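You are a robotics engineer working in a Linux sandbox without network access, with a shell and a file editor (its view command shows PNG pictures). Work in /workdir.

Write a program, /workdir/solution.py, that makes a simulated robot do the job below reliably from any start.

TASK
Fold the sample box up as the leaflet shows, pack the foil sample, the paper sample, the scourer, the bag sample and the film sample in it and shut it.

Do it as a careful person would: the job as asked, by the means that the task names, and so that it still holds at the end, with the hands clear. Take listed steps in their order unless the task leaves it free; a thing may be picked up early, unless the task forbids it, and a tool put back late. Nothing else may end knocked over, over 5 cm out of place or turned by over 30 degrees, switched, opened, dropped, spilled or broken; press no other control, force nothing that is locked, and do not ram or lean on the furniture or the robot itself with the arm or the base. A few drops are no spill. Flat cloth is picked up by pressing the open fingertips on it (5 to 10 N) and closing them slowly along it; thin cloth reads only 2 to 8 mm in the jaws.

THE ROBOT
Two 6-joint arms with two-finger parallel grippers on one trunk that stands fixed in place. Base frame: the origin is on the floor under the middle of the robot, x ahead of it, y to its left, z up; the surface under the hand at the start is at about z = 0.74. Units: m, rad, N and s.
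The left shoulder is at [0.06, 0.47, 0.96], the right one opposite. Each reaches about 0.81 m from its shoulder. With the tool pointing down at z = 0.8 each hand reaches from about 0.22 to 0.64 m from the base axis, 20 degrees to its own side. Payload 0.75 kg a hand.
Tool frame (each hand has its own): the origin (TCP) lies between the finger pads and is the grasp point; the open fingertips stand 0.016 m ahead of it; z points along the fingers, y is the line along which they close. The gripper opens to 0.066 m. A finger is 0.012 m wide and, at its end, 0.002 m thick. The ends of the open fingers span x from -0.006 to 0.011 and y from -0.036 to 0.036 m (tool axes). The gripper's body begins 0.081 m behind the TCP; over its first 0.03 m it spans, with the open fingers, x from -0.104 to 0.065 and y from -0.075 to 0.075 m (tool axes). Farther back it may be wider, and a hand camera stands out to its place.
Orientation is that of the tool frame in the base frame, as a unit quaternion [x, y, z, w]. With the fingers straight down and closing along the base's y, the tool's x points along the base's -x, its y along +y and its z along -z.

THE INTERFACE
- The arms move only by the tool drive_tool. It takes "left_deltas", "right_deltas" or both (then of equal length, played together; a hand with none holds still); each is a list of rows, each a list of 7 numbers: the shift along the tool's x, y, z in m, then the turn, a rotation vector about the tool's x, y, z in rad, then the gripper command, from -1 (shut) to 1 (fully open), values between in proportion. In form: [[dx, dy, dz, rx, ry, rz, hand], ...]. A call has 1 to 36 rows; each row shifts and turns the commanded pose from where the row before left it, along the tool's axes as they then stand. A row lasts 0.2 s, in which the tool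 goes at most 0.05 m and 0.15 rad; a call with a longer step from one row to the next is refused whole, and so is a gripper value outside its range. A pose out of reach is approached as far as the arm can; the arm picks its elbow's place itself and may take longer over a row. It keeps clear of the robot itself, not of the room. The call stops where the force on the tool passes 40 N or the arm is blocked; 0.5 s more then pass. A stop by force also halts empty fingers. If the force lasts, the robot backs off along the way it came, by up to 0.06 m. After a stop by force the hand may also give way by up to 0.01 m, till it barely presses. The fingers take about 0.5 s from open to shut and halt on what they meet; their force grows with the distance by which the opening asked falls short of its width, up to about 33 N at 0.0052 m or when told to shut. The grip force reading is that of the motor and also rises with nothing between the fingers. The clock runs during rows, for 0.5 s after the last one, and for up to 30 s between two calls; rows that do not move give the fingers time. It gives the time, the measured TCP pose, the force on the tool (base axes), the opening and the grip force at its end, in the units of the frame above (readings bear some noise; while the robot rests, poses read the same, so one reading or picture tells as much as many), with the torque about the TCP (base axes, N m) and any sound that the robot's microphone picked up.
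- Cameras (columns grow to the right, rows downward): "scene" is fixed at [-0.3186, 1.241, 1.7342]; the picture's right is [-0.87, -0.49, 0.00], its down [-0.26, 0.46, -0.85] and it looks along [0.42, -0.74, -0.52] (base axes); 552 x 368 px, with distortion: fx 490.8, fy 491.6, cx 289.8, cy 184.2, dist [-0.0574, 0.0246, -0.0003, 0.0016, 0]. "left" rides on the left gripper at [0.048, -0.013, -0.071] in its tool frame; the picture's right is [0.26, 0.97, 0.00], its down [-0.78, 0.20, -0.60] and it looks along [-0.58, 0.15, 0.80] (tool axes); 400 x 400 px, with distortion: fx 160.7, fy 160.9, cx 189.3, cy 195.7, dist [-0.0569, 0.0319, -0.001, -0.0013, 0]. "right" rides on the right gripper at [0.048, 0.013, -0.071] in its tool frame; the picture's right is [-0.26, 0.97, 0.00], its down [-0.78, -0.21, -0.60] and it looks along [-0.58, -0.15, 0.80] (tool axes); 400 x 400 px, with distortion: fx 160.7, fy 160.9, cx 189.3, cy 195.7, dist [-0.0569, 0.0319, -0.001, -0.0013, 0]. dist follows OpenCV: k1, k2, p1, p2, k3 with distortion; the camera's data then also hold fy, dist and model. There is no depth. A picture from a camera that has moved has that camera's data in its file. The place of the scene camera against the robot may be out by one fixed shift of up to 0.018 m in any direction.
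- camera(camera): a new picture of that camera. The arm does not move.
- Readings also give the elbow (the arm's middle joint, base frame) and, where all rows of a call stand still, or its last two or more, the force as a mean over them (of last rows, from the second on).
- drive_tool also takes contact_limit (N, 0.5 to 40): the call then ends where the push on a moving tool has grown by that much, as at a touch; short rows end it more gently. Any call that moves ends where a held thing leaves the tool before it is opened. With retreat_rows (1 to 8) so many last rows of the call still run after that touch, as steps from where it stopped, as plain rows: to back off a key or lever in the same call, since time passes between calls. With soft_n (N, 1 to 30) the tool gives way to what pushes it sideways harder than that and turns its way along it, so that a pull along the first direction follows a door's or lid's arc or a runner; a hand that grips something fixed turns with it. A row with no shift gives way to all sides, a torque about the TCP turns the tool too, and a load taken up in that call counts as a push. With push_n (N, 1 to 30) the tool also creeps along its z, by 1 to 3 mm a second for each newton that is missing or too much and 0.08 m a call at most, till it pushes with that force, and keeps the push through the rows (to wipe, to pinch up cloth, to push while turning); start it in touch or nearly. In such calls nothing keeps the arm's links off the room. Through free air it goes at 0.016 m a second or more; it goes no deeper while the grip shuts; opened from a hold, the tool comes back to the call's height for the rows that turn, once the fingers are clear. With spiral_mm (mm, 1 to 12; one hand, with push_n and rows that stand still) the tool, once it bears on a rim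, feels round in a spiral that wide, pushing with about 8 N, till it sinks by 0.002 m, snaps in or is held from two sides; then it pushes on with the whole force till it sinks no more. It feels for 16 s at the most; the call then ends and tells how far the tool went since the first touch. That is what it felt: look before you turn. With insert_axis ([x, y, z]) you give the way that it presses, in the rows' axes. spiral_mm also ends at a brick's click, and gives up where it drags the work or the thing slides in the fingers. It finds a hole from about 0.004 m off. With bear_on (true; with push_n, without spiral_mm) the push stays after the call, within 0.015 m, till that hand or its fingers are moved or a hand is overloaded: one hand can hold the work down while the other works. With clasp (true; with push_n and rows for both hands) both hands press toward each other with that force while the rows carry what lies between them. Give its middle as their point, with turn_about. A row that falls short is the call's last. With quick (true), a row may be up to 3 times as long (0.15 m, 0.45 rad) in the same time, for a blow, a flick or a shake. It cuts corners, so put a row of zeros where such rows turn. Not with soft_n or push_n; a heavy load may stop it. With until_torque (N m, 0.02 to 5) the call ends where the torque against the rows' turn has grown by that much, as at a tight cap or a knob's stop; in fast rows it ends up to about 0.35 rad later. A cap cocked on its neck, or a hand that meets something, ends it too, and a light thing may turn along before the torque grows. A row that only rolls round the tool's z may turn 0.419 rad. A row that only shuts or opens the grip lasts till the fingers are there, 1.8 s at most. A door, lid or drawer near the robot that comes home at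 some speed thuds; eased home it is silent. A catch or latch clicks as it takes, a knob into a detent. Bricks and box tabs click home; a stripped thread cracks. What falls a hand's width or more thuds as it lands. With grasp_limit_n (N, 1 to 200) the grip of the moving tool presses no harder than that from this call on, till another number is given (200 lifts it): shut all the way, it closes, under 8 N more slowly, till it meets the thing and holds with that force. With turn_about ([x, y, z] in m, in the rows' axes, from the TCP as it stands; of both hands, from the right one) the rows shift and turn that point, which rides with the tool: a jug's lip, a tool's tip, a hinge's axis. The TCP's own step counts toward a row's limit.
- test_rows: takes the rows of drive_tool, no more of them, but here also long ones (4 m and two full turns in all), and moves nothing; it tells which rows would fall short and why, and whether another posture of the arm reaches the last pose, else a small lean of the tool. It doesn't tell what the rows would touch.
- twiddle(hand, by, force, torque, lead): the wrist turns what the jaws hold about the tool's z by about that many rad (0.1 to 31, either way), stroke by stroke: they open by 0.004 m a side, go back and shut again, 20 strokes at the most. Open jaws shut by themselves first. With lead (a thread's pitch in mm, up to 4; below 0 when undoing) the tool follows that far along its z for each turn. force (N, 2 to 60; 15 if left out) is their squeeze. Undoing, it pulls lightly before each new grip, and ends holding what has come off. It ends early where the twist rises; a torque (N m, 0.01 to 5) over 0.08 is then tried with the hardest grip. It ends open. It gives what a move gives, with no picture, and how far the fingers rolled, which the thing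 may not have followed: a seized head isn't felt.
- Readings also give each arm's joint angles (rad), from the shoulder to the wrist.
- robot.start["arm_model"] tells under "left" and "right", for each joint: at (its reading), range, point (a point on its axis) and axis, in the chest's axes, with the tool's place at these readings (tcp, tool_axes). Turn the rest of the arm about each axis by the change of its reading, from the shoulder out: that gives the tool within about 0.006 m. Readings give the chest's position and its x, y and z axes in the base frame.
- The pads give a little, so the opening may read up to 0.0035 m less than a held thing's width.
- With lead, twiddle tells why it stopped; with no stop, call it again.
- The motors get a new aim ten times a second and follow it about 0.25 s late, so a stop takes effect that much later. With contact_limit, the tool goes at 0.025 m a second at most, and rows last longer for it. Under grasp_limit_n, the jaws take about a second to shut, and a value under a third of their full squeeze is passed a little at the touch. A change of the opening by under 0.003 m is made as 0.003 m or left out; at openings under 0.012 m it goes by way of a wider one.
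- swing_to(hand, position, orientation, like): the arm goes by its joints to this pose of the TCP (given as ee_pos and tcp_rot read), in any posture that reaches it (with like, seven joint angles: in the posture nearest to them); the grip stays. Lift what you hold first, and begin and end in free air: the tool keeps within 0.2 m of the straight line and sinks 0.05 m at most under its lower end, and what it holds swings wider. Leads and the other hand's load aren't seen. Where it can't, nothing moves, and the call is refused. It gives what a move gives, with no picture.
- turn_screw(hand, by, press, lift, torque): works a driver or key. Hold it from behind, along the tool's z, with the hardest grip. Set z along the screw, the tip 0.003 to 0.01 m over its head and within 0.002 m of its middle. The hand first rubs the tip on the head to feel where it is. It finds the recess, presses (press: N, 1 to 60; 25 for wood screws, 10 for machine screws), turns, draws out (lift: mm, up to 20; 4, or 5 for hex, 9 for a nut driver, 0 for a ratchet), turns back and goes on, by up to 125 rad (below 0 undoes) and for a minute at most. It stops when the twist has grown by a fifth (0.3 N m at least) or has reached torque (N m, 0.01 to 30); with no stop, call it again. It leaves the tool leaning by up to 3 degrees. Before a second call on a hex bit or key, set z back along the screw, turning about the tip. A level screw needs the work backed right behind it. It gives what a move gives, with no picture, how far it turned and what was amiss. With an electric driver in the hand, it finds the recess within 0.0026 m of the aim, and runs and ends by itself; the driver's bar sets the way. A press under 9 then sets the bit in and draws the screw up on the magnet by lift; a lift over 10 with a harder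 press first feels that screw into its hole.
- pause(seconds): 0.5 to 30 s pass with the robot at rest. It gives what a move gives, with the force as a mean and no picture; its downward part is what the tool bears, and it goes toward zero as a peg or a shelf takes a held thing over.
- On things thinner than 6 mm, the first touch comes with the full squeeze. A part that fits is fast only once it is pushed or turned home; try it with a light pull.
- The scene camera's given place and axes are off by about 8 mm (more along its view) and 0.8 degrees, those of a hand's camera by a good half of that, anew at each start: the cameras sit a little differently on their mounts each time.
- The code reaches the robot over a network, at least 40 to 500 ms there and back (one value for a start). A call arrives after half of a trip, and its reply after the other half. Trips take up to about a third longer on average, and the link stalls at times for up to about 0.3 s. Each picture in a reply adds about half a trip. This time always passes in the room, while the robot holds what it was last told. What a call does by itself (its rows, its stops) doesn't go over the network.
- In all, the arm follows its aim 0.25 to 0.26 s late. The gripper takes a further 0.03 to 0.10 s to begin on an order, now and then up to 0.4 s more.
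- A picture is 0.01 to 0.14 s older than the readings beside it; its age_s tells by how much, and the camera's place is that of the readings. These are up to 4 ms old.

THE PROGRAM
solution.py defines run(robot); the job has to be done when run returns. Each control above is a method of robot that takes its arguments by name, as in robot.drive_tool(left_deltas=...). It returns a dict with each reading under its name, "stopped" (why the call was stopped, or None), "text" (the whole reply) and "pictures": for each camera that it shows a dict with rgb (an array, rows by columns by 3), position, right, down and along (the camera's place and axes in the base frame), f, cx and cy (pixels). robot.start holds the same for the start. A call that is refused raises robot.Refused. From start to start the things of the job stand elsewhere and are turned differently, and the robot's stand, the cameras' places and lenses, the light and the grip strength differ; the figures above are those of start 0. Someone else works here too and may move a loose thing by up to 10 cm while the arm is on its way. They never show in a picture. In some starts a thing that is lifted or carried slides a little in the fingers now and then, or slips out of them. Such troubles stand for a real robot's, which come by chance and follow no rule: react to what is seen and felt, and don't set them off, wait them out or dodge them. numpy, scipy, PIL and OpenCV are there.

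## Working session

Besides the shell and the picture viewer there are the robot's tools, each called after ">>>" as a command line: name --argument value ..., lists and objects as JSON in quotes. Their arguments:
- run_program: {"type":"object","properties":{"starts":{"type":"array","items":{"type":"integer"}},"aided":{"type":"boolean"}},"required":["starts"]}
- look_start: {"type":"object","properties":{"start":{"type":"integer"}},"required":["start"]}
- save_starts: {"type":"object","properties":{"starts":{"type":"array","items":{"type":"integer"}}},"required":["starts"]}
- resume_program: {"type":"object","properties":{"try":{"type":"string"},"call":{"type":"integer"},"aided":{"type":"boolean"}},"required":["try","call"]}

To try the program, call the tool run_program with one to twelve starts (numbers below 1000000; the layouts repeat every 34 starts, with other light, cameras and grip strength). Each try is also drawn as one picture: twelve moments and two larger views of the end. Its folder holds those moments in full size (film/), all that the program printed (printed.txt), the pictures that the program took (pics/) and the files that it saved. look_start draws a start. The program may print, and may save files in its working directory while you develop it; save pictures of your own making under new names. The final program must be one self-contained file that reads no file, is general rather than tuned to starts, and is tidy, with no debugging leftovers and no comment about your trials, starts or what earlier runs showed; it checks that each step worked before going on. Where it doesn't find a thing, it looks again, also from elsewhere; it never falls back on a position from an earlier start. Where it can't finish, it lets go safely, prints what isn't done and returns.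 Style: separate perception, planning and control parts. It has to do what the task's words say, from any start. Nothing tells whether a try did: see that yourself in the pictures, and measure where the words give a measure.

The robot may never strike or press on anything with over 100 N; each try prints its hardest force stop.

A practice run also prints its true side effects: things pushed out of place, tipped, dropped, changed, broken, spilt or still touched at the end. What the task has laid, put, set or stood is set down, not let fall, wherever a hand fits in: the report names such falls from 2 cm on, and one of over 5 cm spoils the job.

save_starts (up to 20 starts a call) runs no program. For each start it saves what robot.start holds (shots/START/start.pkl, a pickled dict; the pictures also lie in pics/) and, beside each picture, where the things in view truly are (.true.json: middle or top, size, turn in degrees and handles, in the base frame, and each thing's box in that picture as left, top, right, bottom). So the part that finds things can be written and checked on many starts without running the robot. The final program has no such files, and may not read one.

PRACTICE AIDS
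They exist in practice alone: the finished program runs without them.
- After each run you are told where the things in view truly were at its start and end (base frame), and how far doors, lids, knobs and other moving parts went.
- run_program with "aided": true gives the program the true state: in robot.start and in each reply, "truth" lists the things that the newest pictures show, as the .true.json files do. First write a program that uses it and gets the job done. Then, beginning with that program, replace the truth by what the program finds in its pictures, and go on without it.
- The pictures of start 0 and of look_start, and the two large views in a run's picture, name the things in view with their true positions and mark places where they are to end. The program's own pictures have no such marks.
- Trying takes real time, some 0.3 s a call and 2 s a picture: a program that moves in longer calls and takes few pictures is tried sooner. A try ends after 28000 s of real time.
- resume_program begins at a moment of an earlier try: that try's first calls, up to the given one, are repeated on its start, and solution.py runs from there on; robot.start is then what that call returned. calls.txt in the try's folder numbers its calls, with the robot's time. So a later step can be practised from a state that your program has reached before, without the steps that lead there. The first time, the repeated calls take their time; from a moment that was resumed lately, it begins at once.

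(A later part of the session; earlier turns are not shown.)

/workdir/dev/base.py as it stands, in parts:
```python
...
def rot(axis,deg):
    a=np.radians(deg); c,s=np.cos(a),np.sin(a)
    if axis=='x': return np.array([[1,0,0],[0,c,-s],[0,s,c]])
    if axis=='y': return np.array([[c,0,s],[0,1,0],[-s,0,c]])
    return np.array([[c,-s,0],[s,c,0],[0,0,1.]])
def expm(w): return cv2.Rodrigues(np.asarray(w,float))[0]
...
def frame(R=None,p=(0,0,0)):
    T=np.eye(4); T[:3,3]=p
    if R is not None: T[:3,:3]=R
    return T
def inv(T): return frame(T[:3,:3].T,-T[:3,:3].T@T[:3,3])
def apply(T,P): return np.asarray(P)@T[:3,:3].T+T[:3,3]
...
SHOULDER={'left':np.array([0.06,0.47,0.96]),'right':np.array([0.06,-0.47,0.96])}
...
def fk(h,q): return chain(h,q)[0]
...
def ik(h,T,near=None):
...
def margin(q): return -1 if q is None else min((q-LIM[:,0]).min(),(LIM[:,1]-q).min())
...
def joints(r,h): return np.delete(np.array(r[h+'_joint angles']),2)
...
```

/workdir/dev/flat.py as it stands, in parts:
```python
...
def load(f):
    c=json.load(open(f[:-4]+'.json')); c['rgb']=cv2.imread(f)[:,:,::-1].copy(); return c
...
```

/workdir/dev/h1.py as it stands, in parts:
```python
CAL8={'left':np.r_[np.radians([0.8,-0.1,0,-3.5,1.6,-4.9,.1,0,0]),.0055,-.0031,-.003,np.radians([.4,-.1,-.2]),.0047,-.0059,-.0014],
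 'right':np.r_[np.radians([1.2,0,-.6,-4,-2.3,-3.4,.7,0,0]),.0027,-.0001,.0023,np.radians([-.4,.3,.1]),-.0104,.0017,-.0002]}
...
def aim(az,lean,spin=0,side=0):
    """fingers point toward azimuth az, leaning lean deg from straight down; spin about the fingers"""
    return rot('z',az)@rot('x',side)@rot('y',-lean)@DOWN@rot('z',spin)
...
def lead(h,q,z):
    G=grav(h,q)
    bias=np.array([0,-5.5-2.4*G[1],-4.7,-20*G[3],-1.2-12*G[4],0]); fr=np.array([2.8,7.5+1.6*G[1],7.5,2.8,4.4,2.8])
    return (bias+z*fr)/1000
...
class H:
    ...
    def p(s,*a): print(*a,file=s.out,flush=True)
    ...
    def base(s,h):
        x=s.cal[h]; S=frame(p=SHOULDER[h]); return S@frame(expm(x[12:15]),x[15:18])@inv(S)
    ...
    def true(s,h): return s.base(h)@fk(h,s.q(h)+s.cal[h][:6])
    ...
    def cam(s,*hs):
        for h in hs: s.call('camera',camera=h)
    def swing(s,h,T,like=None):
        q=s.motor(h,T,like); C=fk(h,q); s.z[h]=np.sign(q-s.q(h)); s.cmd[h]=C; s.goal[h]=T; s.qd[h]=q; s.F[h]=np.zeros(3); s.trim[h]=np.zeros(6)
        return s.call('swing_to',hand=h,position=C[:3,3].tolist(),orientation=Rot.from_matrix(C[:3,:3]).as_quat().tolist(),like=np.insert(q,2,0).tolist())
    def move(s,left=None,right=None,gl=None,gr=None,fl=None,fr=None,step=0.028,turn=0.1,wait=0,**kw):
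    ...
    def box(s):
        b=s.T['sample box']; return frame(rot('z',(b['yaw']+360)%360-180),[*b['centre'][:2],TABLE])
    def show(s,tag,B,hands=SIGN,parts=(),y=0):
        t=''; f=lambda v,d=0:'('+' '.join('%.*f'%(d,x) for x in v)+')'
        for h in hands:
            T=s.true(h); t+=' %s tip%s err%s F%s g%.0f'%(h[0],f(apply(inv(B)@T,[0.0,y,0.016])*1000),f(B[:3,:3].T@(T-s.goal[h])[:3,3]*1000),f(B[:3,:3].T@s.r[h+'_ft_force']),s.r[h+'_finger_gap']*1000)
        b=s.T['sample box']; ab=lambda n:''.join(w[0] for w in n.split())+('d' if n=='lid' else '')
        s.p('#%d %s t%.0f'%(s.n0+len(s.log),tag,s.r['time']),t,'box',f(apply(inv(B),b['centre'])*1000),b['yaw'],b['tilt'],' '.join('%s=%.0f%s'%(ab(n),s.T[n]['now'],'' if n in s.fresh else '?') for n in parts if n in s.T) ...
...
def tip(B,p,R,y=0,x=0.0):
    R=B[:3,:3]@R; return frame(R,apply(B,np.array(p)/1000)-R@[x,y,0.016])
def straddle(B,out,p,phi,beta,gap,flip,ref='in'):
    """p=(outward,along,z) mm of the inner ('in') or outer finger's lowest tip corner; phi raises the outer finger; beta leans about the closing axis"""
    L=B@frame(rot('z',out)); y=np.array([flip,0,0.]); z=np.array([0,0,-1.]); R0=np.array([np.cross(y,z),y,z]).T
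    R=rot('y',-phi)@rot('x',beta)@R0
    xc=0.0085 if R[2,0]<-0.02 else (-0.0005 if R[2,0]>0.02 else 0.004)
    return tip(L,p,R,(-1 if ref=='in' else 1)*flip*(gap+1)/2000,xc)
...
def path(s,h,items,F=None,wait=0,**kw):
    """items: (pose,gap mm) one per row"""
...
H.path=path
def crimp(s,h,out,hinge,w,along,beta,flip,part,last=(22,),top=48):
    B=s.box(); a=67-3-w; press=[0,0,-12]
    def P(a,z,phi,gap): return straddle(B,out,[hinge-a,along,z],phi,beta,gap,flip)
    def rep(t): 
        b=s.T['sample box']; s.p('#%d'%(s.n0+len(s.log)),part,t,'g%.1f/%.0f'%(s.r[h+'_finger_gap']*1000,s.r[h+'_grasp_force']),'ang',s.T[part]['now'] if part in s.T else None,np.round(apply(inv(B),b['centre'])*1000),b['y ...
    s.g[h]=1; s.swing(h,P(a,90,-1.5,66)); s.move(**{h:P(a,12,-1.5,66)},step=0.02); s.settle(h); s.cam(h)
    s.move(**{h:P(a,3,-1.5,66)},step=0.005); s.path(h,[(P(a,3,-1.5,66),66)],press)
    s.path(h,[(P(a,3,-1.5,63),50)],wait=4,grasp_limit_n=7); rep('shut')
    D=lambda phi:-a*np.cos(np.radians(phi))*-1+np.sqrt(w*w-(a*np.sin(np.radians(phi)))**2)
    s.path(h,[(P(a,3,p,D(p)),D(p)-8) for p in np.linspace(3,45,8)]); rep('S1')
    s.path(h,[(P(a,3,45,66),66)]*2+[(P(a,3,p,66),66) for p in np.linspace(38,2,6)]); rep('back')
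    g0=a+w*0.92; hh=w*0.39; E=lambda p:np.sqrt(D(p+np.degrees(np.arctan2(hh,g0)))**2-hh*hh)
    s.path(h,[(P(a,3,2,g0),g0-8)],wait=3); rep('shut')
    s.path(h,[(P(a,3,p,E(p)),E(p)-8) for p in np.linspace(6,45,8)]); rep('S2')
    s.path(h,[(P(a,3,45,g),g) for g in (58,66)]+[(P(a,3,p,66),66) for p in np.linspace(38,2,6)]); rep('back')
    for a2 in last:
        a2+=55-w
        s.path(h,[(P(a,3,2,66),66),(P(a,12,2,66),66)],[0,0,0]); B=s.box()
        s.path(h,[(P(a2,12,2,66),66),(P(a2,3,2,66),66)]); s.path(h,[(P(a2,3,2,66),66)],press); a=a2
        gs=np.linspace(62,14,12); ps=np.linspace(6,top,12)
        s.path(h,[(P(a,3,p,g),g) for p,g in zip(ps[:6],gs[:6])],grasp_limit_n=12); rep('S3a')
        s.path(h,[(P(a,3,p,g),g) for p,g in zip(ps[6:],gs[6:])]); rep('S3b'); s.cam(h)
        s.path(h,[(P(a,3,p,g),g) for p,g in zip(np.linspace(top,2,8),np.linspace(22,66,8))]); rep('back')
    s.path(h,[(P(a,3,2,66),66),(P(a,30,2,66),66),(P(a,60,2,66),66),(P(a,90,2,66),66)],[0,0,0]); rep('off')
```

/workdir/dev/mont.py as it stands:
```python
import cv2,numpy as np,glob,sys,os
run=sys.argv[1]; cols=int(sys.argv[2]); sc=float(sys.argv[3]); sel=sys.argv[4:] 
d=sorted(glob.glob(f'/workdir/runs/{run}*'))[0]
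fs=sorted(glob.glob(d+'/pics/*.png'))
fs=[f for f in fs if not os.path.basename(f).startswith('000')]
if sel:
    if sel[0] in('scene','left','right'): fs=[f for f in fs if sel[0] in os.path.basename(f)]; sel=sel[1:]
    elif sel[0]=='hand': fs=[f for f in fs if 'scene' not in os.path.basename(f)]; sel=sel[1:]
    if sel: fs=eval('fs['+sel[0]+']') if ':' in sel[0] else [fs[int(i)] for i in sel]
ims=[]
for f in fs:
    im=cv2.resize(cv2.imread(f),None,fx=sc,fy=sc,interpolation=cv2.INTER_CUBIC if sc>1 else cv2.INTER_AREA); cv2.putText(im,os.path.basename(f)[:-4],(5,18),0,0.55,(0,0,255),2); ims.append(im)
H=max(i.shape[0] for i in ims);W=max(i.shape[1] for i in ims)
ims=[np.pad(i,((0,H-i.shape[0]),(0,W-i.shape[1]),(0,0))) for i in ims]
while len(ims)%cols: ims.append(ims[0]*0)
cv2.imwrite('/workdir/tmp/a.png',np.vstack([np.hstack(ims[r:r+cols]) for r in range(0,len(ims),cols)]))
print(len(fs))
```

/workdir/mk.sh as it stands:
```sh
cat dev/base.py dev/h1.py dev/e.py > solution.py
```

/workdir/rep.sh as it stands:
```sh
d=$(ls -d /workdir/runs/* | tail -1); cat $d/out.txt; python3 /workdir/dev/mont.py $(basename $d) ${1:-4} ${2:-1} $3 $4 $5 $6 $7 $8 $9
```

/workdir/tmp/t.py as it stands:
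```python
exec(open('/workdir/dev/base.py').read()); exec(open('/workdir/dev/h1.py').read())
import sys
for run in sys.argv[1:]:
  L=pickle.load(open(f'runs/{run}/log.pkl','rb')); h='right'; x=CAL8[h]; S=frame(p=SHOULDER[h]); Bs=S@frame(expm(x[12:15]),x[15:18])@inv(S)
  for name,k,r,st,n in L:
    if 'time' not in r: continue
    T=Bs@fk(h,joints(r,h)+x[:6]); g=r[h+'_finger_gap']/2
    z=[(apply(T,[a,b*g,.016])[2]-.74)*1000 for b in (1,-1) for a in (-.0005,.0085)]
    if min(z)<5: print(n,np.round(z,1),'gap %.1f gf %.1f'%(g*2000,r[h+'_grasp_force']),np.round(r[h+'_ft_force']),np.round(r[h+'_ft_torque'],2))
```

>>> run_program --starts '[8]' --aided true

```text
start 8: the program crashed; ended at 111 s after 73 calls; force stops 4, the hardest at 40 N; side effects: trial box is still touched; picture: runs/017_start8/film.png
truly, at the start (base frame, m): sample box middle [0.435, 0.021, 0.741], turned -179.0 degrees; foil sample middle [0.352, 0.297, 0.751], turned -5.0 degrees; sample box inside top [0.435, 0.019, 0.743], turned -179.0 degrees; paper sample middle [0.37, 0.386, 0.751], turned -163.0 degrees; scourer middle [0.618, -0.522, 0.751], turned 153.0 degrees; bag sample middle [0.338, -0.469, 0.753], turned 20.0 degrees; film sample middle [0.549, -0.414, 0.753], turned 32.0 degrees; sample box lid flap middle [0.439, -0.315, 0.741], turned to 0.0 degrees (shut 90.0, open 0.0); sample box lid middle [0.437, -0.208, 0.741], turned to 0.0 degrees (shut 90.0, open 0.0); sample box left lid wing middle [0.563, -0.21, 0.741], turned to 0.0 degrees (shut 90.0, open 0.0); sample box right lid wing middle [0.311, -0.213, 0.741], turned to 0.0 degrees (shut 90.0, open 0.0); sample box right side middle [0.298, 0.019, 0.741], turned to 0.0 degrees (shut 90.0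, open 0.0); sample box right front ear middle [0.297, 0.134, 0.741], turned to -0.0 degrees (shut 90.0, open 0.0); sample box back wall middle [0.436, -0.096, 0.741], turned to -0.0 degrees (shut 90.0, open 0.0); sample box front wall middle [0.433, 0.137, 0.741], turned to -0.0 degrees (shut 90.0, open 0.0); sample box right back ear middle [0.3, -0.096, 0.741], turned to 0.0 degrees (shut 90.0, open 0.0)
truly, at the end (base frame, m): sample box middle [0.484, 0.029, 0.741], turned -180.0 degrees; foil sample middle [0.352, 0.297, 0.751], turned -5.0 degrees; sample box inside top [0.484, 0.027, 0.743], turned -180.0 degrees; paper sample middle [0.37, 0.386, 0.751], turned -163.0 degrees; scourer middle [0.618, -0.522, 0.751], turned 153.0 degrees; bag sample middle [0.338, -0.469, 0.753], turned 20.0 degrees; film sample middle [0.549, -0.414, 0.753], turned 32.0 degrees; sample box right back ear middle [0.348, -0.088, 0.742], turned to 0.2 degrees (shut 90.0, open 0.0); sample box right side middle [0.347, 0.027, 0.742], turned to 0.0 degrees (shut 90.0, open 0.0); sample box back wall middle [0.485, -0.088, 0.742], turned to 0.0 degrees (shut 90.0, open 0.0); sample box right lid wing middle [0.359, -0.204, 0.742], turned to 0.9 degrees (shut 90.0, open 0.0); sample box right front ear middle [0.346, 0.142, 0.742], turned to 0.1 degrees (shut 90.0, open 0.0); sample box lid middle [0.485, -0.2, 0.742], turned to -0.0 degrees (shut 90.0, open 0.0); sample box front wall middle [0.483, 0.145, 0.742], turned to 0.1 degrees (shut 90.0, open 0.0); sample box wall top middle [0.482, 0.176, 0.742], turned to 0.0 degrees (shut 90.0, open 0.0); sample box left back ear middle [0.621, -0.085, 0.742], turned to 0.0 degrees (shut 90.0, open 0.0)
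truly, parts that move: sample box lid flap turns from 90 (shut) to 0 (open) degrees: 0 at the start, 0 to 2.9 on the way, 2.6 at the end; sample box lid turns from 90 (shut) to 0 (open) degrees: 0 at the start, 0 to 0.1 on the way, -0 at the end; sample box left lid wing turns from 90 (shut) to 0 (open) degrees: 0 at the start, 0 to 0.2 on the way, 0.2 at the end; sample box right lid wing turns from 90 (shut) to 0 (open) degrees: 0 at the start, -0.1 to 0.9 on the way, 0.9 at the end; sample box right side turns from 90 (shut) to 0 (open) degrees: 0 at the start, 0 to 0.2 on the way, 0 at the end; sample box right front ear turns from 90 (shut) to 0 (open) degrees: -0 at the start, -0 to 0.1 on the way, 0.1 at the end; sample box back wall turns from 90 (shut) to 0 (open) degrees: -0 at the start, -0.1 to -0 on the way, 0 at the end; sample box front wall turns from 90 (shut) to 0 (open) degrees: -0 at the start, -0 to 0.2 on the way, 0.1 at the end
Traceback (most recent call last):
  File "solution.py", line 156, in run
    try: exp(s)
         ~~~^^^
  File "solution.py", line 212, in exp
    crimp(s,'right',180,109,55.4,60,-25,1,'right side',last=(20,),top=42)
    ~~~~~^^^^^^^^^^^^^^^^^^^^^^^^^^^^^^^^^^^^^^^^^^^^^^^^^^^^^^^^^^^^^^^^
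  File "solution.py", line 204, in crimp
    s.path(h,[(P(a,3,p,g),g) for p,g in zip(ps[6:],gs[6:])]); rep('S3b'); s.cam(h)
    ~~~~~~^^^^^^^^^^^^^^^^^^^^^^^^^^^^^^^^^^^^^^^^^^^^^^^^^^
  File "solution.py", line 173, in path
    q=s.motor(h,T,s.qd[h]); s.z[h]=np.clip(s.z[h]+(q-s.qd[h])/0.0015,-1,1)
  File "solution.py", line 98, in motor
    if q is None or margin(q-s.cal[h][:6])<0.01: raise Exception('unreachable %s %s %s'%(h,T[:3,3],q))
                                                 ^^^^^^^^^^^^^^^^^^^^^^^^^^^^^^^^^^^^^^^^^^^^^^^^^^^^^
Exception: unreachable right [ 0.399 -0.025  0.761] [ 0.65   1.289  0.57   0.783  1.591 -0.865]
```

```bash
cd /workdir && sh rep.sh 4 0.9 hand
```

```text
#11 right lid wing shut g51.6/3 ang -0.1 [ 2. -0.  2.] -179.0 0
#12 right lid wing S1 g48.6/0 ang 0.9 [ 5. -3.  2.] -178.0 0
STOP stopped in row 2 (right hand): the force on the tool passed its limit at 40 N (the readings are from after the stop); the commanded pose is now the measured one []
#13 right lid wing back g61.0/0 ang 0.9 [ 8. -2.  2.] -178.0 0
#14 right lid wing shut g52.1/1 ang 0.9 [ 7. -2.  2.] -178.0 0
#15 right lid wing S2 g39.4/0 ang 0.9 [10. -3.  2.] -178.0 0
#16 right lid wing back g65.9/0 ang 0.9 [13. -2.  2.] -178.0 0
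#20 right lid wing S3a g38.9/0 ang 0.9 [ 4. -2.  2.] -178.0 0
#21 right lid wing S3b g10.5/0 ang 0.9 [ 4. -3.  2.] -178.0 0
STOP stopped in row 2 (right hand): the force on the tool passed its limit at 40 N (the readings are from after the stop); the commanded pose is now the measured one []
#23 right lid wing back g28.4/0 ang 0.9 [10. -2.  2.] -178.0 0
#27 right lid wing S3a g39.4/0 ang 0.9 [ 3. -2.  2.] -178.0 0
#28 right lid wing S3b g11.1/0 ang 0.9 [ 4. -3.  2.] -178.0 0
#30 right lid wing back g65.9/0 ang 0.9 [ 7. -1.  2.] -179.0 0
#31 right lid wing off g65.9/0 ang 0.9 [ 7. -1.  2.] -179.0 0
#37 lid flap shut g62.1/8 ang 0.7 [0. 0. 2.] -179.0 0
#38 lid flap S1 g51.8/0 ang 2.9 [0. 0. 2.] -179.0 0
STOP stopped in row 1 (right hand): the force on the tool passed its limit at 40 N (the readings are from after the stop); the commanded pose is now the measured one []
#39 lid flap back g64.5/0 ang 2.9 [0. 2. 2.] -179.0 0
#40 lid flap shut g52.1/1 ang 2.2 [0. 1. 2.] -179.0 0
#41 lid flap S2 g43.2/0 ang 2.6 [0. 9. 2.] -180.0 0
#42 lid flap back g65.9/0 ang 2.6 [-1.  8.  2.] -179.0 0
#46 lid flap S3a g39.4/0 ang 2.6 [1. 4. 2.] -180.0 0
#47 lid flap S3b g14.9/0 ang 2.6 [1. 5. 2.] -180.0 0
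#49 lid flap back g65.9/0 ang 2.5 [1. 6. 2.] -179.0 0
#53 lid flap S3a g39.2/0 ang 2.6 [-1.  5.  2.] -180.0 0
#54 lid flap S3b g15.1/0 ang 2.6 [-1.  6.  2.] -180.0 0
#56 lid flap back g65.9/0 ang 2.6 [-1.  5.  2.] -180.0 0
#57 lid flap off g65.6/0 ang 2.6 [-1.  5.  2.] -180.0 0
#64 right side shut g62.9/5 ang 0.0 [0. 0. 1.] -180.0 0
#65 right side S1 g52.4/0 ang 0.0 [ 2. -4.  1.] -179.0 0
#66 right side back g65.9/0 ang 0.2 [ 7. -7.  1.] -179.0 0
#67 right side shut g62.1/4 ang 0.2 [ 6. -6.  1.] -179.0 0
#68 right side S2 g44.0/0 ang 0.0 [ 6. -6.  1.] -179.0 0
STOP stopped in row 2 (right hand): the force on the tool passed its limit at 40 N (the readings are from after the stop); the commanded pose is now the measured one []
#69 right side back g56.7/0 ang 0.0 [ 7. -6.  2.] -179.0 0
#73 right side S3a g39.7/0 ang 0.0 [ 2. -5.  1.] -180.0 0
7
```

View /workdir/tmp/a.png

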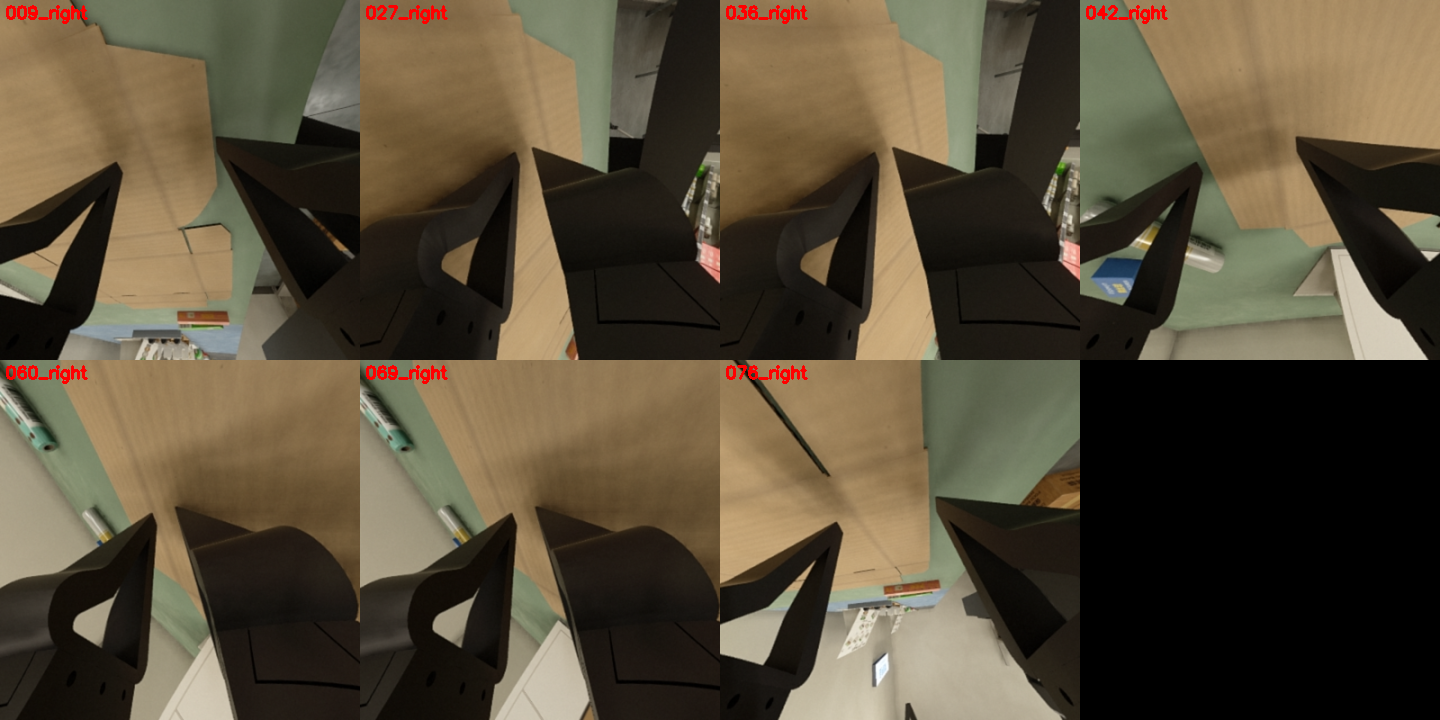

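```bash
cd /workdir && python3 tmp/t.py 017_start8 | awk '$1<14 || ($1>34 && $1<40) || ($1>61 && $1<67)'; python3 - <<'E'
import pickle,numpy as np
L=pickle.load(open('/workdir/runs/017_start8/log.pkl','rb'))
for e in L:
    if e[4] in (11,38): print(np.round(e[1]['right_deltas'],4)); print(e[2]['text'][:900])
E
```

```text
9 [3.  2.9 5.3 5.3] gap 65.9 gf 0.1 [3. 5. 6.] [-0.35  0.32  0.04]
10 [2.6 2.5 5.1 5.1] gap 65.9 gf 0.1 [ 5.  3. 18.] [-0.28  0.74  0.02]
11 [2.3 2.3 3.2 3.2] gap 51.6 gf 3.1 [-12.  -3.  22.] [ 0.03  0.52 -0.04]
12 [36.6 36.7  3.9  4.1] gap 48.6 gf 0.1 [-19.  -4.  20.] [ 0.13 -0.5  -0.08]
13 [46.2 46.4  4.7  4.9] gap 61.0 gf 0.1 [-10.  -6.   2.] [-0.02  0.17  0.08]
35 [3.1 3.1 1.2 1.2] gap 65.9 gf 0.0 [5. 0. 5.] [-0.18  0.43  0.09]
36 [2.4 2.4 0.6 0.6] gap 65.9 gf 0.1 [ 8.  3. 19.] [ 0.6   0.35 -0.04]
37 [2.6 2.6 1.1 1.1] gap 62.1 gf 8.5 [-7. -3. 16.] [ 0.49 -0.45 -0.04]
38 [ 4.2  4.3 38.2 38.3] gap 51.8 gf 0.2 [-10. -17.  23.] [ 0.38 -0.23  0.07]
39 [ 3.7  3.8 46.9 47. ] gap 64.5 gf 0.1 [14. 11.  4.] [-0.06  0.29 -0.09]
62 [5.1 1.3 6.7 3. ] gap 65.6 gf 0.0 [ -9. -11.   6.] [-0.2   0.33  0.21]
63 [3.9 0.2 6.5 2.8] gap 65.6 gf 0.1 [-5. -3. 13.] [ 0.22 -0.04 -0.3 ]
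64 [ 3.6 -0.   6.2  2.6] gap 62.9 gf 4.9 [-8. -4. 15.] [ 0.25 -0.45 -0.35]
65 [39.1 36.7  6.5  4.1] gap 52.4 gf 0.1 [-21.  -6.  25.] [ 0.01 -0.67  0.01]
66 [5.9 2.3 5.8 2.3] gap 65.9 gf 0.0 [14. 10.  2.] [-0.08 -0.06  0.05]
[[-0.0023 -0.0048 -0.0022  0.0025 -0.0041 -0.0018  0.5152]
 [ 0.      0.      0.      0.      0.      0.      0.5152]
 [ 0.      0.      0.      0.      0.      0.      0.5152]
 [ 0.      0.      0.      0.      0.      0.      0.5152]
 [ 0.      0.      0.      0.      0.      0.      0.5152]]
time: 13.7
left_ee_pos: [0.3972, 0.2986, 0.9897]
left_tcp_rot: [-0.061, 0.995, -0.03, 0.067]
left_ft_force: [9.2, -5.9, 0.7]
left_mean force: [9.54, -5.56, 0.75]
left_ft_torque: [0.05, 0.26, 0.07]
left_finger_gap: 0.0659
left_grasp_force: 0.1
left_joint angles: [0.48, -0.005, 0.0, 1.822, -0.019, 1.178, 0.607]
left_elbow: [0.112, 0.4428, 1.2599]
right_ee_pos: [0.3177, -0.2292, 0.7605]
right_tcp_rot: [-0.663, 0.749, 0.016, -0.014]
right_ft_force: [-12.2, -3.2, 21.6]
right_mean force: [-13.37, -5.47, 20.49]
right_ft_torque: [0.03, 0.52, -0.04]
right_finger_gap: 0.0516
right_grasp_force: 3.1
right_joint angles: [0.733, 0.45, 0.0, 2.072, 0.051, 0.649, -0.756]
right_elbow: [0.197, -0.3472, 1.2039]
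right joints allow a turn about the tool's z of: [3.84, -2.269]
chest position: [-0.0002, 0.0, 0.9599]
chest axes: [[1.0, 0.0, 0.0004], [0.0, 1.0, -0.0001], [-0.0004, 0.0001, 1.0]]
[[ 8.000e-04  1.300e-03 -2.700e-03  7.750e-02 -2.200e-03  6.400e-03
   6.962e-01]
 [ 1.900e-03  3.600e-03 -2.500e-03  9.590e-02 -2.600e-03  1.190e-02
   6.897e-01]
 [ 2.300e-03  4.000e-03 -2.300e-03  9.460e-02 -1.400e-03  9.600e-03
   6.768e-01]
 [ 2.500e-03  4.200e-03 -2.000e-03  9.400e-02 -2.000e-04  7.000e-03
   6.578e-01]
 [ 2.600e-03  4.300e-03 -1.700e-03  9.400e-02  6.000e-04  4.500e-03
   6.330e-01]
 [ 2.600e-03  4.300e-03 -1.400e-03  9.450e-02  1.000e-03  2.000e-03
   6.029e-01]
 [ 2.300e-03  4.200e-03 -1.200e-03  9.530e-02  8.000e-04 -2.000e-04
   5.679e-01]
 [ 1.900e-03  4.100e-03 -9.000e-04  9.620e-02  3.000e-04 -2.200e-03
   5.286e-01]]
time: 56.2
left_ee_pos: [0.3967, 0.2983, 0.9901]
left_tcp_rot: [-0.061, 0.995, -0.03, 0.068]
left_ft_force: [0.4, -0.2, 0.9]
left_ft_torque: [-0.02, 0.02, -0.02]
left_finger_gap: 0.0659
left_grasp_force: 0.0
left_joint angles: [0.482, -0.007, 0.0, 1.822, -0.019, 1.178, 0.609]
left_elbow: [0.1111, 0.4429, 1.2599]
right_ee_pos: [0.4765, -0.2953, 0.7733]
right_tcp_rot: [0.065, 0.937, -0.342, -0.041]
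right_ft_force: [-9.5, -17.1, 22.8]
right_ft_torque: [0.38, -0.23, 0.07]
right_finger_gap: 0.0518
right_grasp_force: 0.2
right_joint angles: [0.6, 0.955, 0.0, 1.173, -0.471, 1.557, 0.878]
right_elbow: [0.2911, -0.312, 1.0851]
right joints allow a turn about the tool's z of: [2.094, -3.84]
chest position: [-0.0001, -0.0001, 0.9599]
chest axes: [[1.0, 0.0, 0.0003], [0.0, 1.0, 0.0], [-0.0003, 0.0, 1.0]]
stops so far: 2, the hardest at 40 N
```

```bash
cd /workdir && cat > tmp/t2.py <<'E'
exec(open('/workdir/dev/base.py').read()); exec(open('/workdir/dev/h1.py').read())
import sys
for run,ns in (('017_start8',range(3,11)),('015_start8',range(3,8))):
  L=pickle.load(open(f'runs/{run}/log.pkl','rb')); h='right'; x=CAL8[h]; S=frame(p=SHOULDER[h]); Bs=S@frame(expm(x[12:15]),x[15:18])@inv(S)
  B=frame(rot('z',1),[.435,.021,.74])
  for name,k,r,st,n in L:
    if 'time' not in r or n not in ns: continue
    T=Bs@fk(h,joints(r,h)+x[:6]); g=r[h+'_finger_gap']/2
    q=joints(r,h); qc=ik(h,st[0][h],q)
    print(n,np.round(apply(inv(B)@T,[.004,.0335,.016])*1000,1),np.round((T-st[2][h])[:3,3]*1000,1),'z',np.round(st[3][h],1),'qc-q',np.round((qc-q)*1000,1),'lead',np.round(lead(h,q,st[3][h])*1000,1),'trim',np.round(st[6][h]*1000,1))
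E
python3 tmp/t2.py
```

```text
3 [-153.9 -246.2   88.8] [ 1.2 -1.3  0.3] z [ 1.  1.  1.  1. -1. -1.] qc-q [  4.2  -3.8   7.3   1.6 -12.2  -5.3] lead [ 2.8 -2.4  2.8  3.1 -5.4 -2.8] trim [0. 0. 0. 0. 0. 0.]
4 [-154.7 -244.7   11.4] [0.2 0.4 1.3] z [ 1.  1.  1. -1. -1.  1.] qc-q [ 3.3  1.3  1.8 -5.3 -5.   8.3] lead [ 2.8 -2.7  2.8 -2.6 -5.5  2.8] trim [0. 0. 0. 0. 0. 0.]
5 [-155.2 -245.9    8.6] [-0.2 -0.8 -1.6] z [ 1.   1.   0.4 -1.  -0.7  1. ] qc-q [ 2.7 -3.6 -3.8  0.5 -1.5  3.7] lead [ 2.8 -2.7 -2.  -2.7 -4.2  2.8] trim [ 0.4  3.2 -0.8 -2.1  0.3  4.4]
6 [-156.3 -245.3    9.5] [-1.3 -0.2 -0.9] z [ 0.7 -1.  -0.3  1.   0.9 -1. ] qc-q [  1.4 -39.5  -7.4   0.4   0.5   4.2] lead [  1.9 -36.4  -6.9   3.    2.9  -2.8] trim [-0.  -0.1 -1.6  2.1  2.3  1.6]
7 [-154.4 -245.    10. ] [ 0.6 -0.1 -0.2] z [ 0.3 -1.   0.4 -1.  -1.   1. ] qc-q [  0.  -40.   -1.4   1.   -6.5   0.2] lead [  0.9 -36.4  -1.7  -2.7  -5.5   2.8] trim [-0.4 -2.5 -0.7 -1.6 -1.4  5.9]
9 [-152.7 -243.7    3. ] [2.1 1.2 2. ] z [ 0.4  1.   0.6 -1.  -1.   1. ] qc-q [ 1.1 -0.4  0.1 -1.  -2.6  5.5] lead [ 1.  -2.7 -0.4 -2.7 -5.5  2.8] trim [-0.4 -2.5 -0.7 -1.6 -1.4  5.9]
10 [-153.1 -243.8    2.5] [1.6 1.1 1.7] z [ 0.4  1.   0.6 -1.  -1.   1. ] qc-q [-1.9 15.5  7.   3.6 -2.1 -5.5] lead [ 1.  -2.7 -0.4 -2.7 -5.5  2.8] trim [-0.4 -2.5 -0.7 -1.6 -1.4  5.9]
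3 [-153.6 -246.2   67.1] [ 1.5 -1.2 -0.1] z [ 1.  1.  1.  1. -1. -1.] qc-q [ 4.3 -3.9  6.   1.8 -8.3 -0.7] lead [ 2.8 -2.4  2.8  3.  -5.5 -2.8] trim [0. 0. 0. 0. 0. 0.]
4 [-154.9 -244.5   10.6] [0.  0.6 1.6] z [ 1.  1.  1. -1. -1.  1.] qc-q [ 2.3  1.6  3.2 -5.4 -8.2 11.4] lead [ 2.8 -2.6  2.8 -2.7 -5.5  2.8] trim [0. 0. 0. 0. 0. 0.]
5 [-154.2 -245.1    8.4] [ 0.7 -0.  -0.5] z [ 0.7  1.   1.  -1.  -1.   1. ] qc-q [ 1.1  0.   1.5  1.5 -1.3  4.3] lead [ 1.9 -2.6  2.8 -2.7 -5.6  2.8] trim [-0.4  3.4  0.3 -2.1 -2.1  6.9]
6 [-154.8 -245.4   -0.1] [ 0.1 -0.3 -0.1] z [ 0.7  1.   1.  -1.  -1.   1. ] qc-q [ 1.2  2.1 -0.4 -0.4 -2.5  6.7] lead [ 2.  -2.7  2.7 -2.7 -5.6  2.8] trim [-0.4  3.4  0.3 -2.1 -2.1  6.9]
7 [-154.7 -245.5   -0.1] [ 0.2 -0.5 -0.1] z [ 0.7  1.   1.  -1.  -1.   1. ] qc-q [ 1.2 18.   8.6  0.1 -3.2  4.7] lead [ 2.  -2.7  2.7 -2.8 -5.6  2.8] trim [-0.4  3.4  0.3 -2.1 -2.1  6.9]
```

```bash
cd /workdir && python3 - <<'E'
s=open('dev/h1.py').read()
s=s[:s.index('def crimp(')]
s+='''
def land(s,h,P,zs,gap=66):
    for i,z in enumerate(zs):
        s.move(**{h:P(z)},step=0.025 if i==0 else 0.006)
        if i<len(zs)-1: s.trim[h]+=0.8*(s.qd[h]-s.q(h)); s.qd[h]=s.q(h)
def hold(s,h,p,az,lean,spin=0,F=14,swing=False):
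    B=s.box(); R=aim(az,lean,spin); P=lambda z: tip(B,[p[0],p[1],z],R,0,0.0085 if R[2,0]<0 else -0.0005)
    s.g[h]=1
    if swing: s.swing(h,P(90))
    else: s.move(**{h:P(90)})
    s.move(**{h:P(3)},step=0.025); s.path(h,[(P(3),66)],[0,0,-F]); return P
def unhold(s,h,z=0.09):
    T=s.true(h); s.path(h,[(s.goal[h],66)],[0,0,0]); s.move(**{h:frame(p=[0,0,z])@s.goal[h]})
def rep(s,B,t,h,*parts):
    b=s.T['sample box']; s.p('#%d'%(s.n0+len(s.log)),t,'g%.1f/%.0f'%(s.r[h+'_finger_gap']*1000,s.r[h+'_grasp_force']),[s.T[p]['now'] if p in s.fresh else None for p in parts],np.round(apply(inv(B),b['centre'])*1000),b['yaw'],b['tilt'],*[l for l in s.r['text'].split('\\n') if 'sound' in l or 'heard' in l])
def crimp(s,h,out,hinge,w,along,beta,flip,part,clear=4,top=36,end=155,parts=()):
    B=s.box(); a=67-clear-w; press=[0,0,-12]; s.trim[h]*=0
    def P(a,z,phi,gap): return straddle(B,out,[hinge-a,along,z],phi,beta,gap,flip)
    def Q(u,z,phi=-3): return straddle(B,out,[hinge+u,along,z],phi,beta,66,flip,'out')
    r=lambda t: rep(s,B,part+' '+t,h,part,*parts)
    s.g[h]=1; s.swing(h,P(a,90,-1.7,66)); land(s,h,lambda z:P(a,z,-1.7,66),(30,12,3)); s.cam(h)
    s.path(h,[(P(a,3,-1.7,66),66)],press)
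    D=lambda phi:a*np.cos(np.radians(phi))+np.sqrt(w*w-(a*np.sin(np.radians(phi)))**2)-1
    s.path(h,[(P(a,3,-1.7,D(0)),0)],wait=4,grasp_limit_n=7); r('shut')
    s.path(h,[(P(a,3,p,D(p)),0) for p in np.linspace(2,top,7)]); r('S1')
    s.path(h,[(P(a,6,top,D(top)),0)],[0,0,0])
    s.path(h,[(P(a-2,8,top,66),66)]*2+[(Q(*v),66) for v in ((w*.9+4,30,24),(w+4,20,12),(w+5,10,3),(w+4,4,-3))]); r('back')
    k=w/55; arc=[(44,13),(30,22),(10,32),(-5,36)]+[(-40*np.cos(np.radians(180-t))-2,40*np.sin(np.radians(t))+3) for t in np.linspace(115,end,4)]
    s.move(**{h:[Q(u*k,z*k) for u,z in arc[:4]]},step=0.01); r('up')
    s.move(**{h:[Q(u*k,z*k) for u,z in arc[4:]]},step=0.01); r('over'); s.cam(h)
    s.move(**{h:[Q(-15*k,42*k),Q(12,50),Q(20,90)]},step=0.02); r('off')
'''
open('dev/h1.py','w').write(s)
E
cat > dev/e.py <<'E'
def exp(s):
    s.cam('scene'); B=s.box()
    P=hold(s,'left',(0,20),-90,15,0,F=10,swing=True); rep(s,B,'hold','left')
    s.move(left=frame(p=[-0.05,0.0,0])@s.goal['left'],step=0.01); rep(s,B,'drag','left'); s.show('',B,['left'])
    s.goal['left']=s.true('left'); s.qd['left']=s.q('left'); unhold(s,'left')
    s.move(left=frame(aim(-45,10,0),[0.40,0.25,0.9]))
    hold(s,'right',(0,-150),90,20,0,swing=True)
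    crimp(s,'left',0,109,55.4,55,-25,1,'left side',clear=3.5,end=150)
    crimp(s,'left',180,109,55.4,-55,25,1,'right side',clear=3.5,end=145)
    unhold(s,'right')
    hold(s,'left',(0,50),-90,20,0,swing=True)
    crimp(s,'right',180,104.4,48.5,245,0,1,'right lid wing',clear=5,end=160)
    crimp(s,'right',0,104.4,48.5,-245,10,1,'left lid wing',clear=5,end=160)
    crimp(s,'right',-90,312,49,0,0,-1,'lid flap',clear=5,end=160)
    s.cam('scene')
E
sh mk.sh; cat > tmp/t3.py <<'E'
exec(open('/workdir/dev/base.py').read()); exec(open('/workdir/dev/h1.py').read())
B=frame(rot('z',1),[.39,.021,.74])
for h,out,a,al,be in (('left',0,100,55,-25),('left',180,100,-55,25)):
  for flip in (1,-1):
    for phi in (0,36):
        T=straddle(B,out,[a,al,3],phi,be,66,flip); q=ik(h,T); print(out,flip,phi,T[:3,0],T[:3,2],q,margin(q))
E
python3 tmp/t3.py
```

```text
0 1 0 [-0.016  0.906 -0.423] [ 0.007 -0.423 -0.906] [ 0.589  0.998  1.022  0.454  0.914 -1.207] 0.2236906292091696
0 1 36 [ 0.233  0.911 -0.342] [ 0.54  -0.413 -0.733] [ 0.743  0.753  1.613 -1.123  0.068  0.145] 0.4684977705602045
0 -1 0 [ 0.016 -0.906  0.423] [ 0.007 -0.423 -0.906] [0.578 0.989 1.054 0.464 0.898 1.911] 0.23319750941777007
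0 -1 36 [-0.233 -0.911  0.342] [ 0.54  -0.413 -0.733] [ 0.729  0.752  1.63  -1.308  0.053 -2.823] 0.23142512959978223
180 1 0 [ 0.016 -0.906  0.423] [ 0.007 -0.423 -0.906] [1.005 0.517 2.054 0.871 0.292 1.787] 0.704661304094178
180 1 36 [ 0.264 -0.902  0.342] [-0.525 -0.432 -0.733] [0.766 0.713 1.715 0.897 1.044 1.895] 0.5083339171494955
180 -1 0 [-0.016  0.906 -0.423] [ 0.007 -0.423 -0.906] [ 1.015  0.519  2.03   0.811  0.303 -1.284] 0.7026743803020226
180 -1 36 [-0.264  0.902 -0.342] [-0.525 -0.432 -0.733] [ 0.774  0.721  1.684  0.891  1.054 -1.222] 0.5008269090653528
```

```bash
cd /workdir && cat > tmp/t3.py <<'E'
exec(open('/workdir/dev/base.py').read()); exec(open('/workdir/dev/h1.py').read())
for bx in (.37,.39,.42):
 B=frame(rot('z',1),[bx,.021,.74])
 for h,out,a,al in (('left',0,100,70),):
  for be in (0,-10,-15,-20,-30,-38,-45):
    qs=[ik(h,straddle(B,out,[a,al,3],phi,be,66,1)) for phi in (-3,10,20,30,36)]
    print(bx,be,'margin %.2f'%min(margin(q) for q in qs),'q5',[round(float(q[4]),2) for q in qs if q is not None])
E
python3 tmp/t3.py
```

```text
0.37 0 margin 0.05 q5 [1.39, 1.04, 0.84, 0.7, 0.66]
0.37 -10 margin 0.18 q5 [1.15, 0.83, 0.61, 0.45, 0.42]
0.37 -15 margin 0.22 q5 [1.06, 0.73, 0.5, 0.33, 0.29]
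0.37 -20 margin 0.26 q5 [0.97, 0.65, 0.41, 0.2, 0.17]
0.37 -30 margin 0.18 q5 [0.85, 0.55, 0.31, 0.1, 0.12]
0.37 -38 margin 0.06 q5 [0.81, 0.55, 0.37, 0.28, 0.31]
0.37 -45 margin -0.04 q5 [0.81, 0.61, 0.49, 0.45, 0.47]
0.39 0 margin -1.00 q5 [1.1, 0.88, 0.73, 0.67]
0.39 -10 margin 0.09 q5 [1.25, 0.88, 0.65, 0.48, 0.42]
0.39 -15 margin 0.15 q5 [1.14, 0.78, 0.54, 0.35, 0.29]
0.39 -20 margin 0.19 q5 [1.04, 0.7, 0.45, 0.23, 0.16]
0.39 -30 margin 0.24 q5 [0.91, 0.6, 0.36, 0.13, 0.1]
0.39 -38 margin 0.13 q5 [0.86, 0.59, 0.4, 0.28, 0.29]
0.39 -45 margin 0.07 q5 [0.86, 0.64, 0.51, 0.44, 0.46]
0.42 0 margin -1.00 q5 [1.24, 0.96, 0.77, 0.69]
0.42 -10 margin -1.00 q5 [0.99, 0.73, 0.52, 0.44]
0.42 -15 margin -0.04 q5 [1.32, 0.88, 0.62, 0.4, 0.31]
0.42 -20 margin 0.05 q5 [1.19, 0.8, 0.53, 0.29, 0.18]
0.42 -30 margin 0.13 q5 [1.02, 0.68, 0.43, 0.19, 0.08]
0.42 -38 margin -0.05 q5 [0.95, 0.66, 0.46, 0.3, 0.27]
0.42 -45 margin -0.07 q5 [0.93, 0.69, 0.54, 0.45, 0.44]
```

```bash
cd /workdir && sed -i "s/crimp(s,'left',0,109,55.4,55,-25,1/crimp(s,'left',0,109,55.4,65,-12,1/; s/frame(p=\[-0.05,0.0,0\])/frame(p=[-0.06,0.0,0])/" dev/e.py && sh mk.sh
```

```text
(no output)
```

>>> run_program --starts '[8]' --aided true

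```text
start 8: the program crashed; ended at 112 s after 67 calls; force stops 0; side effects: trial box is still touched; picture: runs/018_start8/film.png
truly, at the start (base frame, m): sample box middle [0.435, 0.021, 0.741], turned -179.0 degrees; foil sample middle [0.352, 0.297, 0.751], turned -5.0 degrees; sample box inside top [0.435, 0.019, 0.743], turned -179.0 degrees; paper sample middle [0.37, 0.386, 0.751], turned -163.0 degrees; scourer middle [0.618, -0.522, 0.751], turned 153.0 degrees; bag sample middle [0.338, -0.469, 0.753], turned 20.0 degrees; film sample middle [0.549, -0.414, 0.753], turned 32.0 degrees; sample box lid flap middle [0.439, -0.315, 0.741], turned to 0.0 degrees (shut 90.0, open 0.0); sample box lid middle [0.437, -0.208, 0.741], turned to 0.0 degrees (shut 90.0, open 0.0); sample box left lid wing middle [0.563, -0.21, 0.741], turned to 0.0 degrees (shut 90.0, open 0.0); sample box right lid wing middle [0.311, -0.213, 0.741], turned to 0.0 degrees (shut 90.0, open 0.0); sample box right side middle [0.298, 0.019, 0.741], turned to 0.0 degrees (shut 90.0, open 0.0); sample box right front ear middle [0.297, 0.134, 0.741], turned to -0.0 degrees (shut 90.0, open 0.0); sample box back wall middle [0.436, -0.096, 0.741], turned to -0.0 degrees (shut 90.0, open 0.0); sample box front wall middle [0.433, 0.137, 0.741], turned to -0.0 degrees (shut 90.0, open 0.0); sample box right back ear middle [0.3, -0.096, 0.741], turned to 0.0 degrees (shut 90.0, open 0.0)
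truly, at the end (base frame, m): sample box middle [0.386, 0.032, 0.741], turned -175.0 degrees; foil sample middle [0.352, 0.297, 0.751], turned -5.0 degrees; sample box inside top [0.386, 0.03, 0.743], turned -175.0 degrees; paper sample middle [0.37, 0.386, 0.751], turned -163.0 degrees; scourer middle [0.618, -0.522, 0.751], turned 153.0 degrees; bag sample middle [0.338, -0.469, 0.753], turned 20.0 degrees; film sample middle [0.549, -0.414, 0.753], turned 32.0 degrees; sample box left lid wing middle [0.53, -0.189, 0.742], turned to 0.0 degrees (shut 90.0, open 0.0); sample box front wall middle [0.376, 0.148, 0.742], turned to 0.0 degrees (shut 90.0, open 0.0); sample box wall top middle [0.374, 0.179, 0.742], turned to -0.0 degrees (shut 90.0, open 0.0); sample box lid middle [0.404, -0.196, 0.741], turned to -0.0 degrees (shut 90.0, open 0.0); sample box left back ear middle [0.531, -0.072, 0.742], turned to 0.0 degrees (shut 90.0, open 0.0); sample box inner wall middle [0.371, 0.209, 0.742], turned to -0.0 degrees (shut 90.0, open 0.0); sample box right side middle [0.249, 0.021, 0.742], turned to 0.0 degrees (shut 90.0, open 0.0); sample box left side middle [0.522, 0.043, 0.742], turned to 0.6 degrees (shut 90.0, open 0.0); sample box lid flap middle [0.412, -0.302, 0.742], turned to 0.0 degrees (shut 90.0, open 0.0)
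truly, parts that move: sample box lid flap turns from 90 (shut) to 0 (open) degrees: 0 at the start, 0 to 0 on the way, 0 at the end; sample box lid turns from 90 (shut) to 0 (open) degrees: 0 at the start, 0 to 0 on the way, -0 at the end; sample box left lid wing turns from 90 (shut) to 0 (open) degrees: 0 at the start, 0 to 0.1 on the way, 0 at the end; sample box right lid wing turns from 90 (shut) to 0 (open) degrees: 0 at the start, 0 to 1 on the way, 1 at the end; sample box right side turns from 90 (shut) to 0 (open) degrees: 0 at the start, 0 to 0 on the way, 0 at the end; sample box right front ear turns from 90 (shut) to 0 (open) degrees: -0 at the start, -0 to -0 on the way, 0 at the end; sample box back wall turns from 90 (shut) to 0 (open) degrees: -0 at the start, -0 to -0 on the way, 0 at the end; sample box front wall turns from 90 (shut) to 0 (open) degrees: -0 at the start, -0 to -0 on the way, 0 at the end
Traceback (most recent call last):
  File "solution.py", line 156, in run
    try: exp(s)
         ~~~^^^
  File "solution.py", line 226, in exp
    crimp(s,'right',0,104.4,48.5,-245,10,1,'left lid wing',clear=5,end=160)
    ~~~~~^^^^^^^^^^^^^^^^^^^^^^^^^^^^^^^^^^^^^^^^^^^^^^^^^^^^^^^^^^^^^^^^^^
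  File "solution.py", line 209, in crimp
    s.path(h,[(P(a-2,8,top,66),66)]*2+[(Q(*v),66) for v in ((w*.9+4,30,24),(w+4,20,12),(w+5,10,3),(w+4,4,-3))]); r('back')
    ~~~~~~^^^^^^^^^^^^^^^^^^^^^^^^^^^^^^^^^^^^^^^^^^^^^^^^^^^^^^^^^^^^^^^^^^^^^^^^^^^^^^^^^^^^^^^^^^^^^^^^^^^^^
  File "solution.py", line 173, in path
    q=s.motor(h,T,s.qd[h]); s.z[h]=np.clip(s.z[h]+(q-s.qd[h])/0.0015,-1,1)
  File "solution.py", line 98, in motor
    if q is None or margin(q-s.cal[h][:6])<0.01: raise Exception('unreachable %s %s %s'%(h,T[:3,3],q))
                                                 ^^^^^^^^^^^^^^^^^^^^^^^^^^^^^^^^^^^^^^^^^^^^^^^^^^^^^
Exception: unreachable right [ 0.522 -0.204  0.771] [ 0.51   0.672  1.643  3.131 -0.367 -1.174]
```

```bash
cd /workdir && sh rep.sh 4 0.9 hand
```

```text
#4 hold g65.9/0 [] [0. 0. 1.] -179.0 0
#5 drag g65.6/0 [] [-47.  10.   1.] -176.0 0
#5  t8  l tip(-54 21 5) err(6 8 -0) F(16 -14 1) g66 box (-47 10 1) -176.0 0 
#18 left side shut g58.3/8 [0.7] [0. 0. 1.] -175.0 0
#19 left side S1 g16.2/0 [0.6] [0. 0. 2.] -175.0 0
#21 left side back g65.6/0 [0.6] [0. 0. 2.] -175.0 0
#22 left side up g65.6/0 [0.6] [-1.  0.  2.] -175.0 0
#23 left side over g65.6/0 [0.6] [-1.  0.  2.] -175.0 0
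#25 left side off g65.6/0 [0.6] [-1.  0.  2.] -175.0 0
STOP None ["left hand out of reach, approached as far as the arm can: row 5 (row 5: the arm would meet the robot's body; short by 0.005 m and 0.0 rad)"]
STOP None ["left hand out of reach, approached as far as the arm can: row 2 (row 2: the arm would meet the robot's body; short by 0.004 m and 0.0 rad)"]
STOP None ["left hand out of reach, approached as far as the arm can: row 1 (row 1: the arm would meet the robot's body; short by 0.025 m and 0.035 rad)"]
STOP None ["left hand out of reach, approached as far as the arm can: row 1 (row 1: the arm would meet the robot's body; short by 0.025 m and 0.035 rad)"]
#32 right side shut g47.8/0 [0.0] [0. 0. 2.] -175.0 0
STOP None ["left hand out of reach, approached as far as the arm can: row 1 (row 1: the arm would meet the robot's body; short by 0.025 m and 0.087 rad)"]
#33 right side S1 g11.6/0 [0.0] [0. 0. 2.] -175.0 0
#35 right side back g65.9/0 [0.0] [0. 0. 2.] -175.0 0
#36 right side up g65.9/0 [0.0] [0. 0. 2.] -175.0 0
#37 right side over g65.9/0 [0.0] [0. 0. 2.] -175.0 0
#39 right side off g65.9/0 [0.0] [0. 0. 2.] -175.0 0
#51 right lid wing shut g60.5/6 [0.2] [0. 0. 1.] -175.0 0
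#52 right lid wing S1 g37.3/0 [1.0] [0. 1. 1.] -175.0 0
#54 right lid wing back g65.9/0 [1.0] [0. 1. 1.] -175.0 0
#55 right lid wing up g65.9/0 [1.0] [0. 1. 1.] -175.0 0
#56 right lid wing over g65.9/0 [1.0] [0. 1. 1.] -175.0 0
#58 right lid wing off g65.9/0 [1.0] [0. 1. 1.] -175.0 0
#65 left lid wing shut g55.9/3 [0.1] [0. 0. 1.] -175.0 0
#66 left lid wing S1 g23.8/0 [0.0] [0. 0. 1.] -175.0 0
7
```

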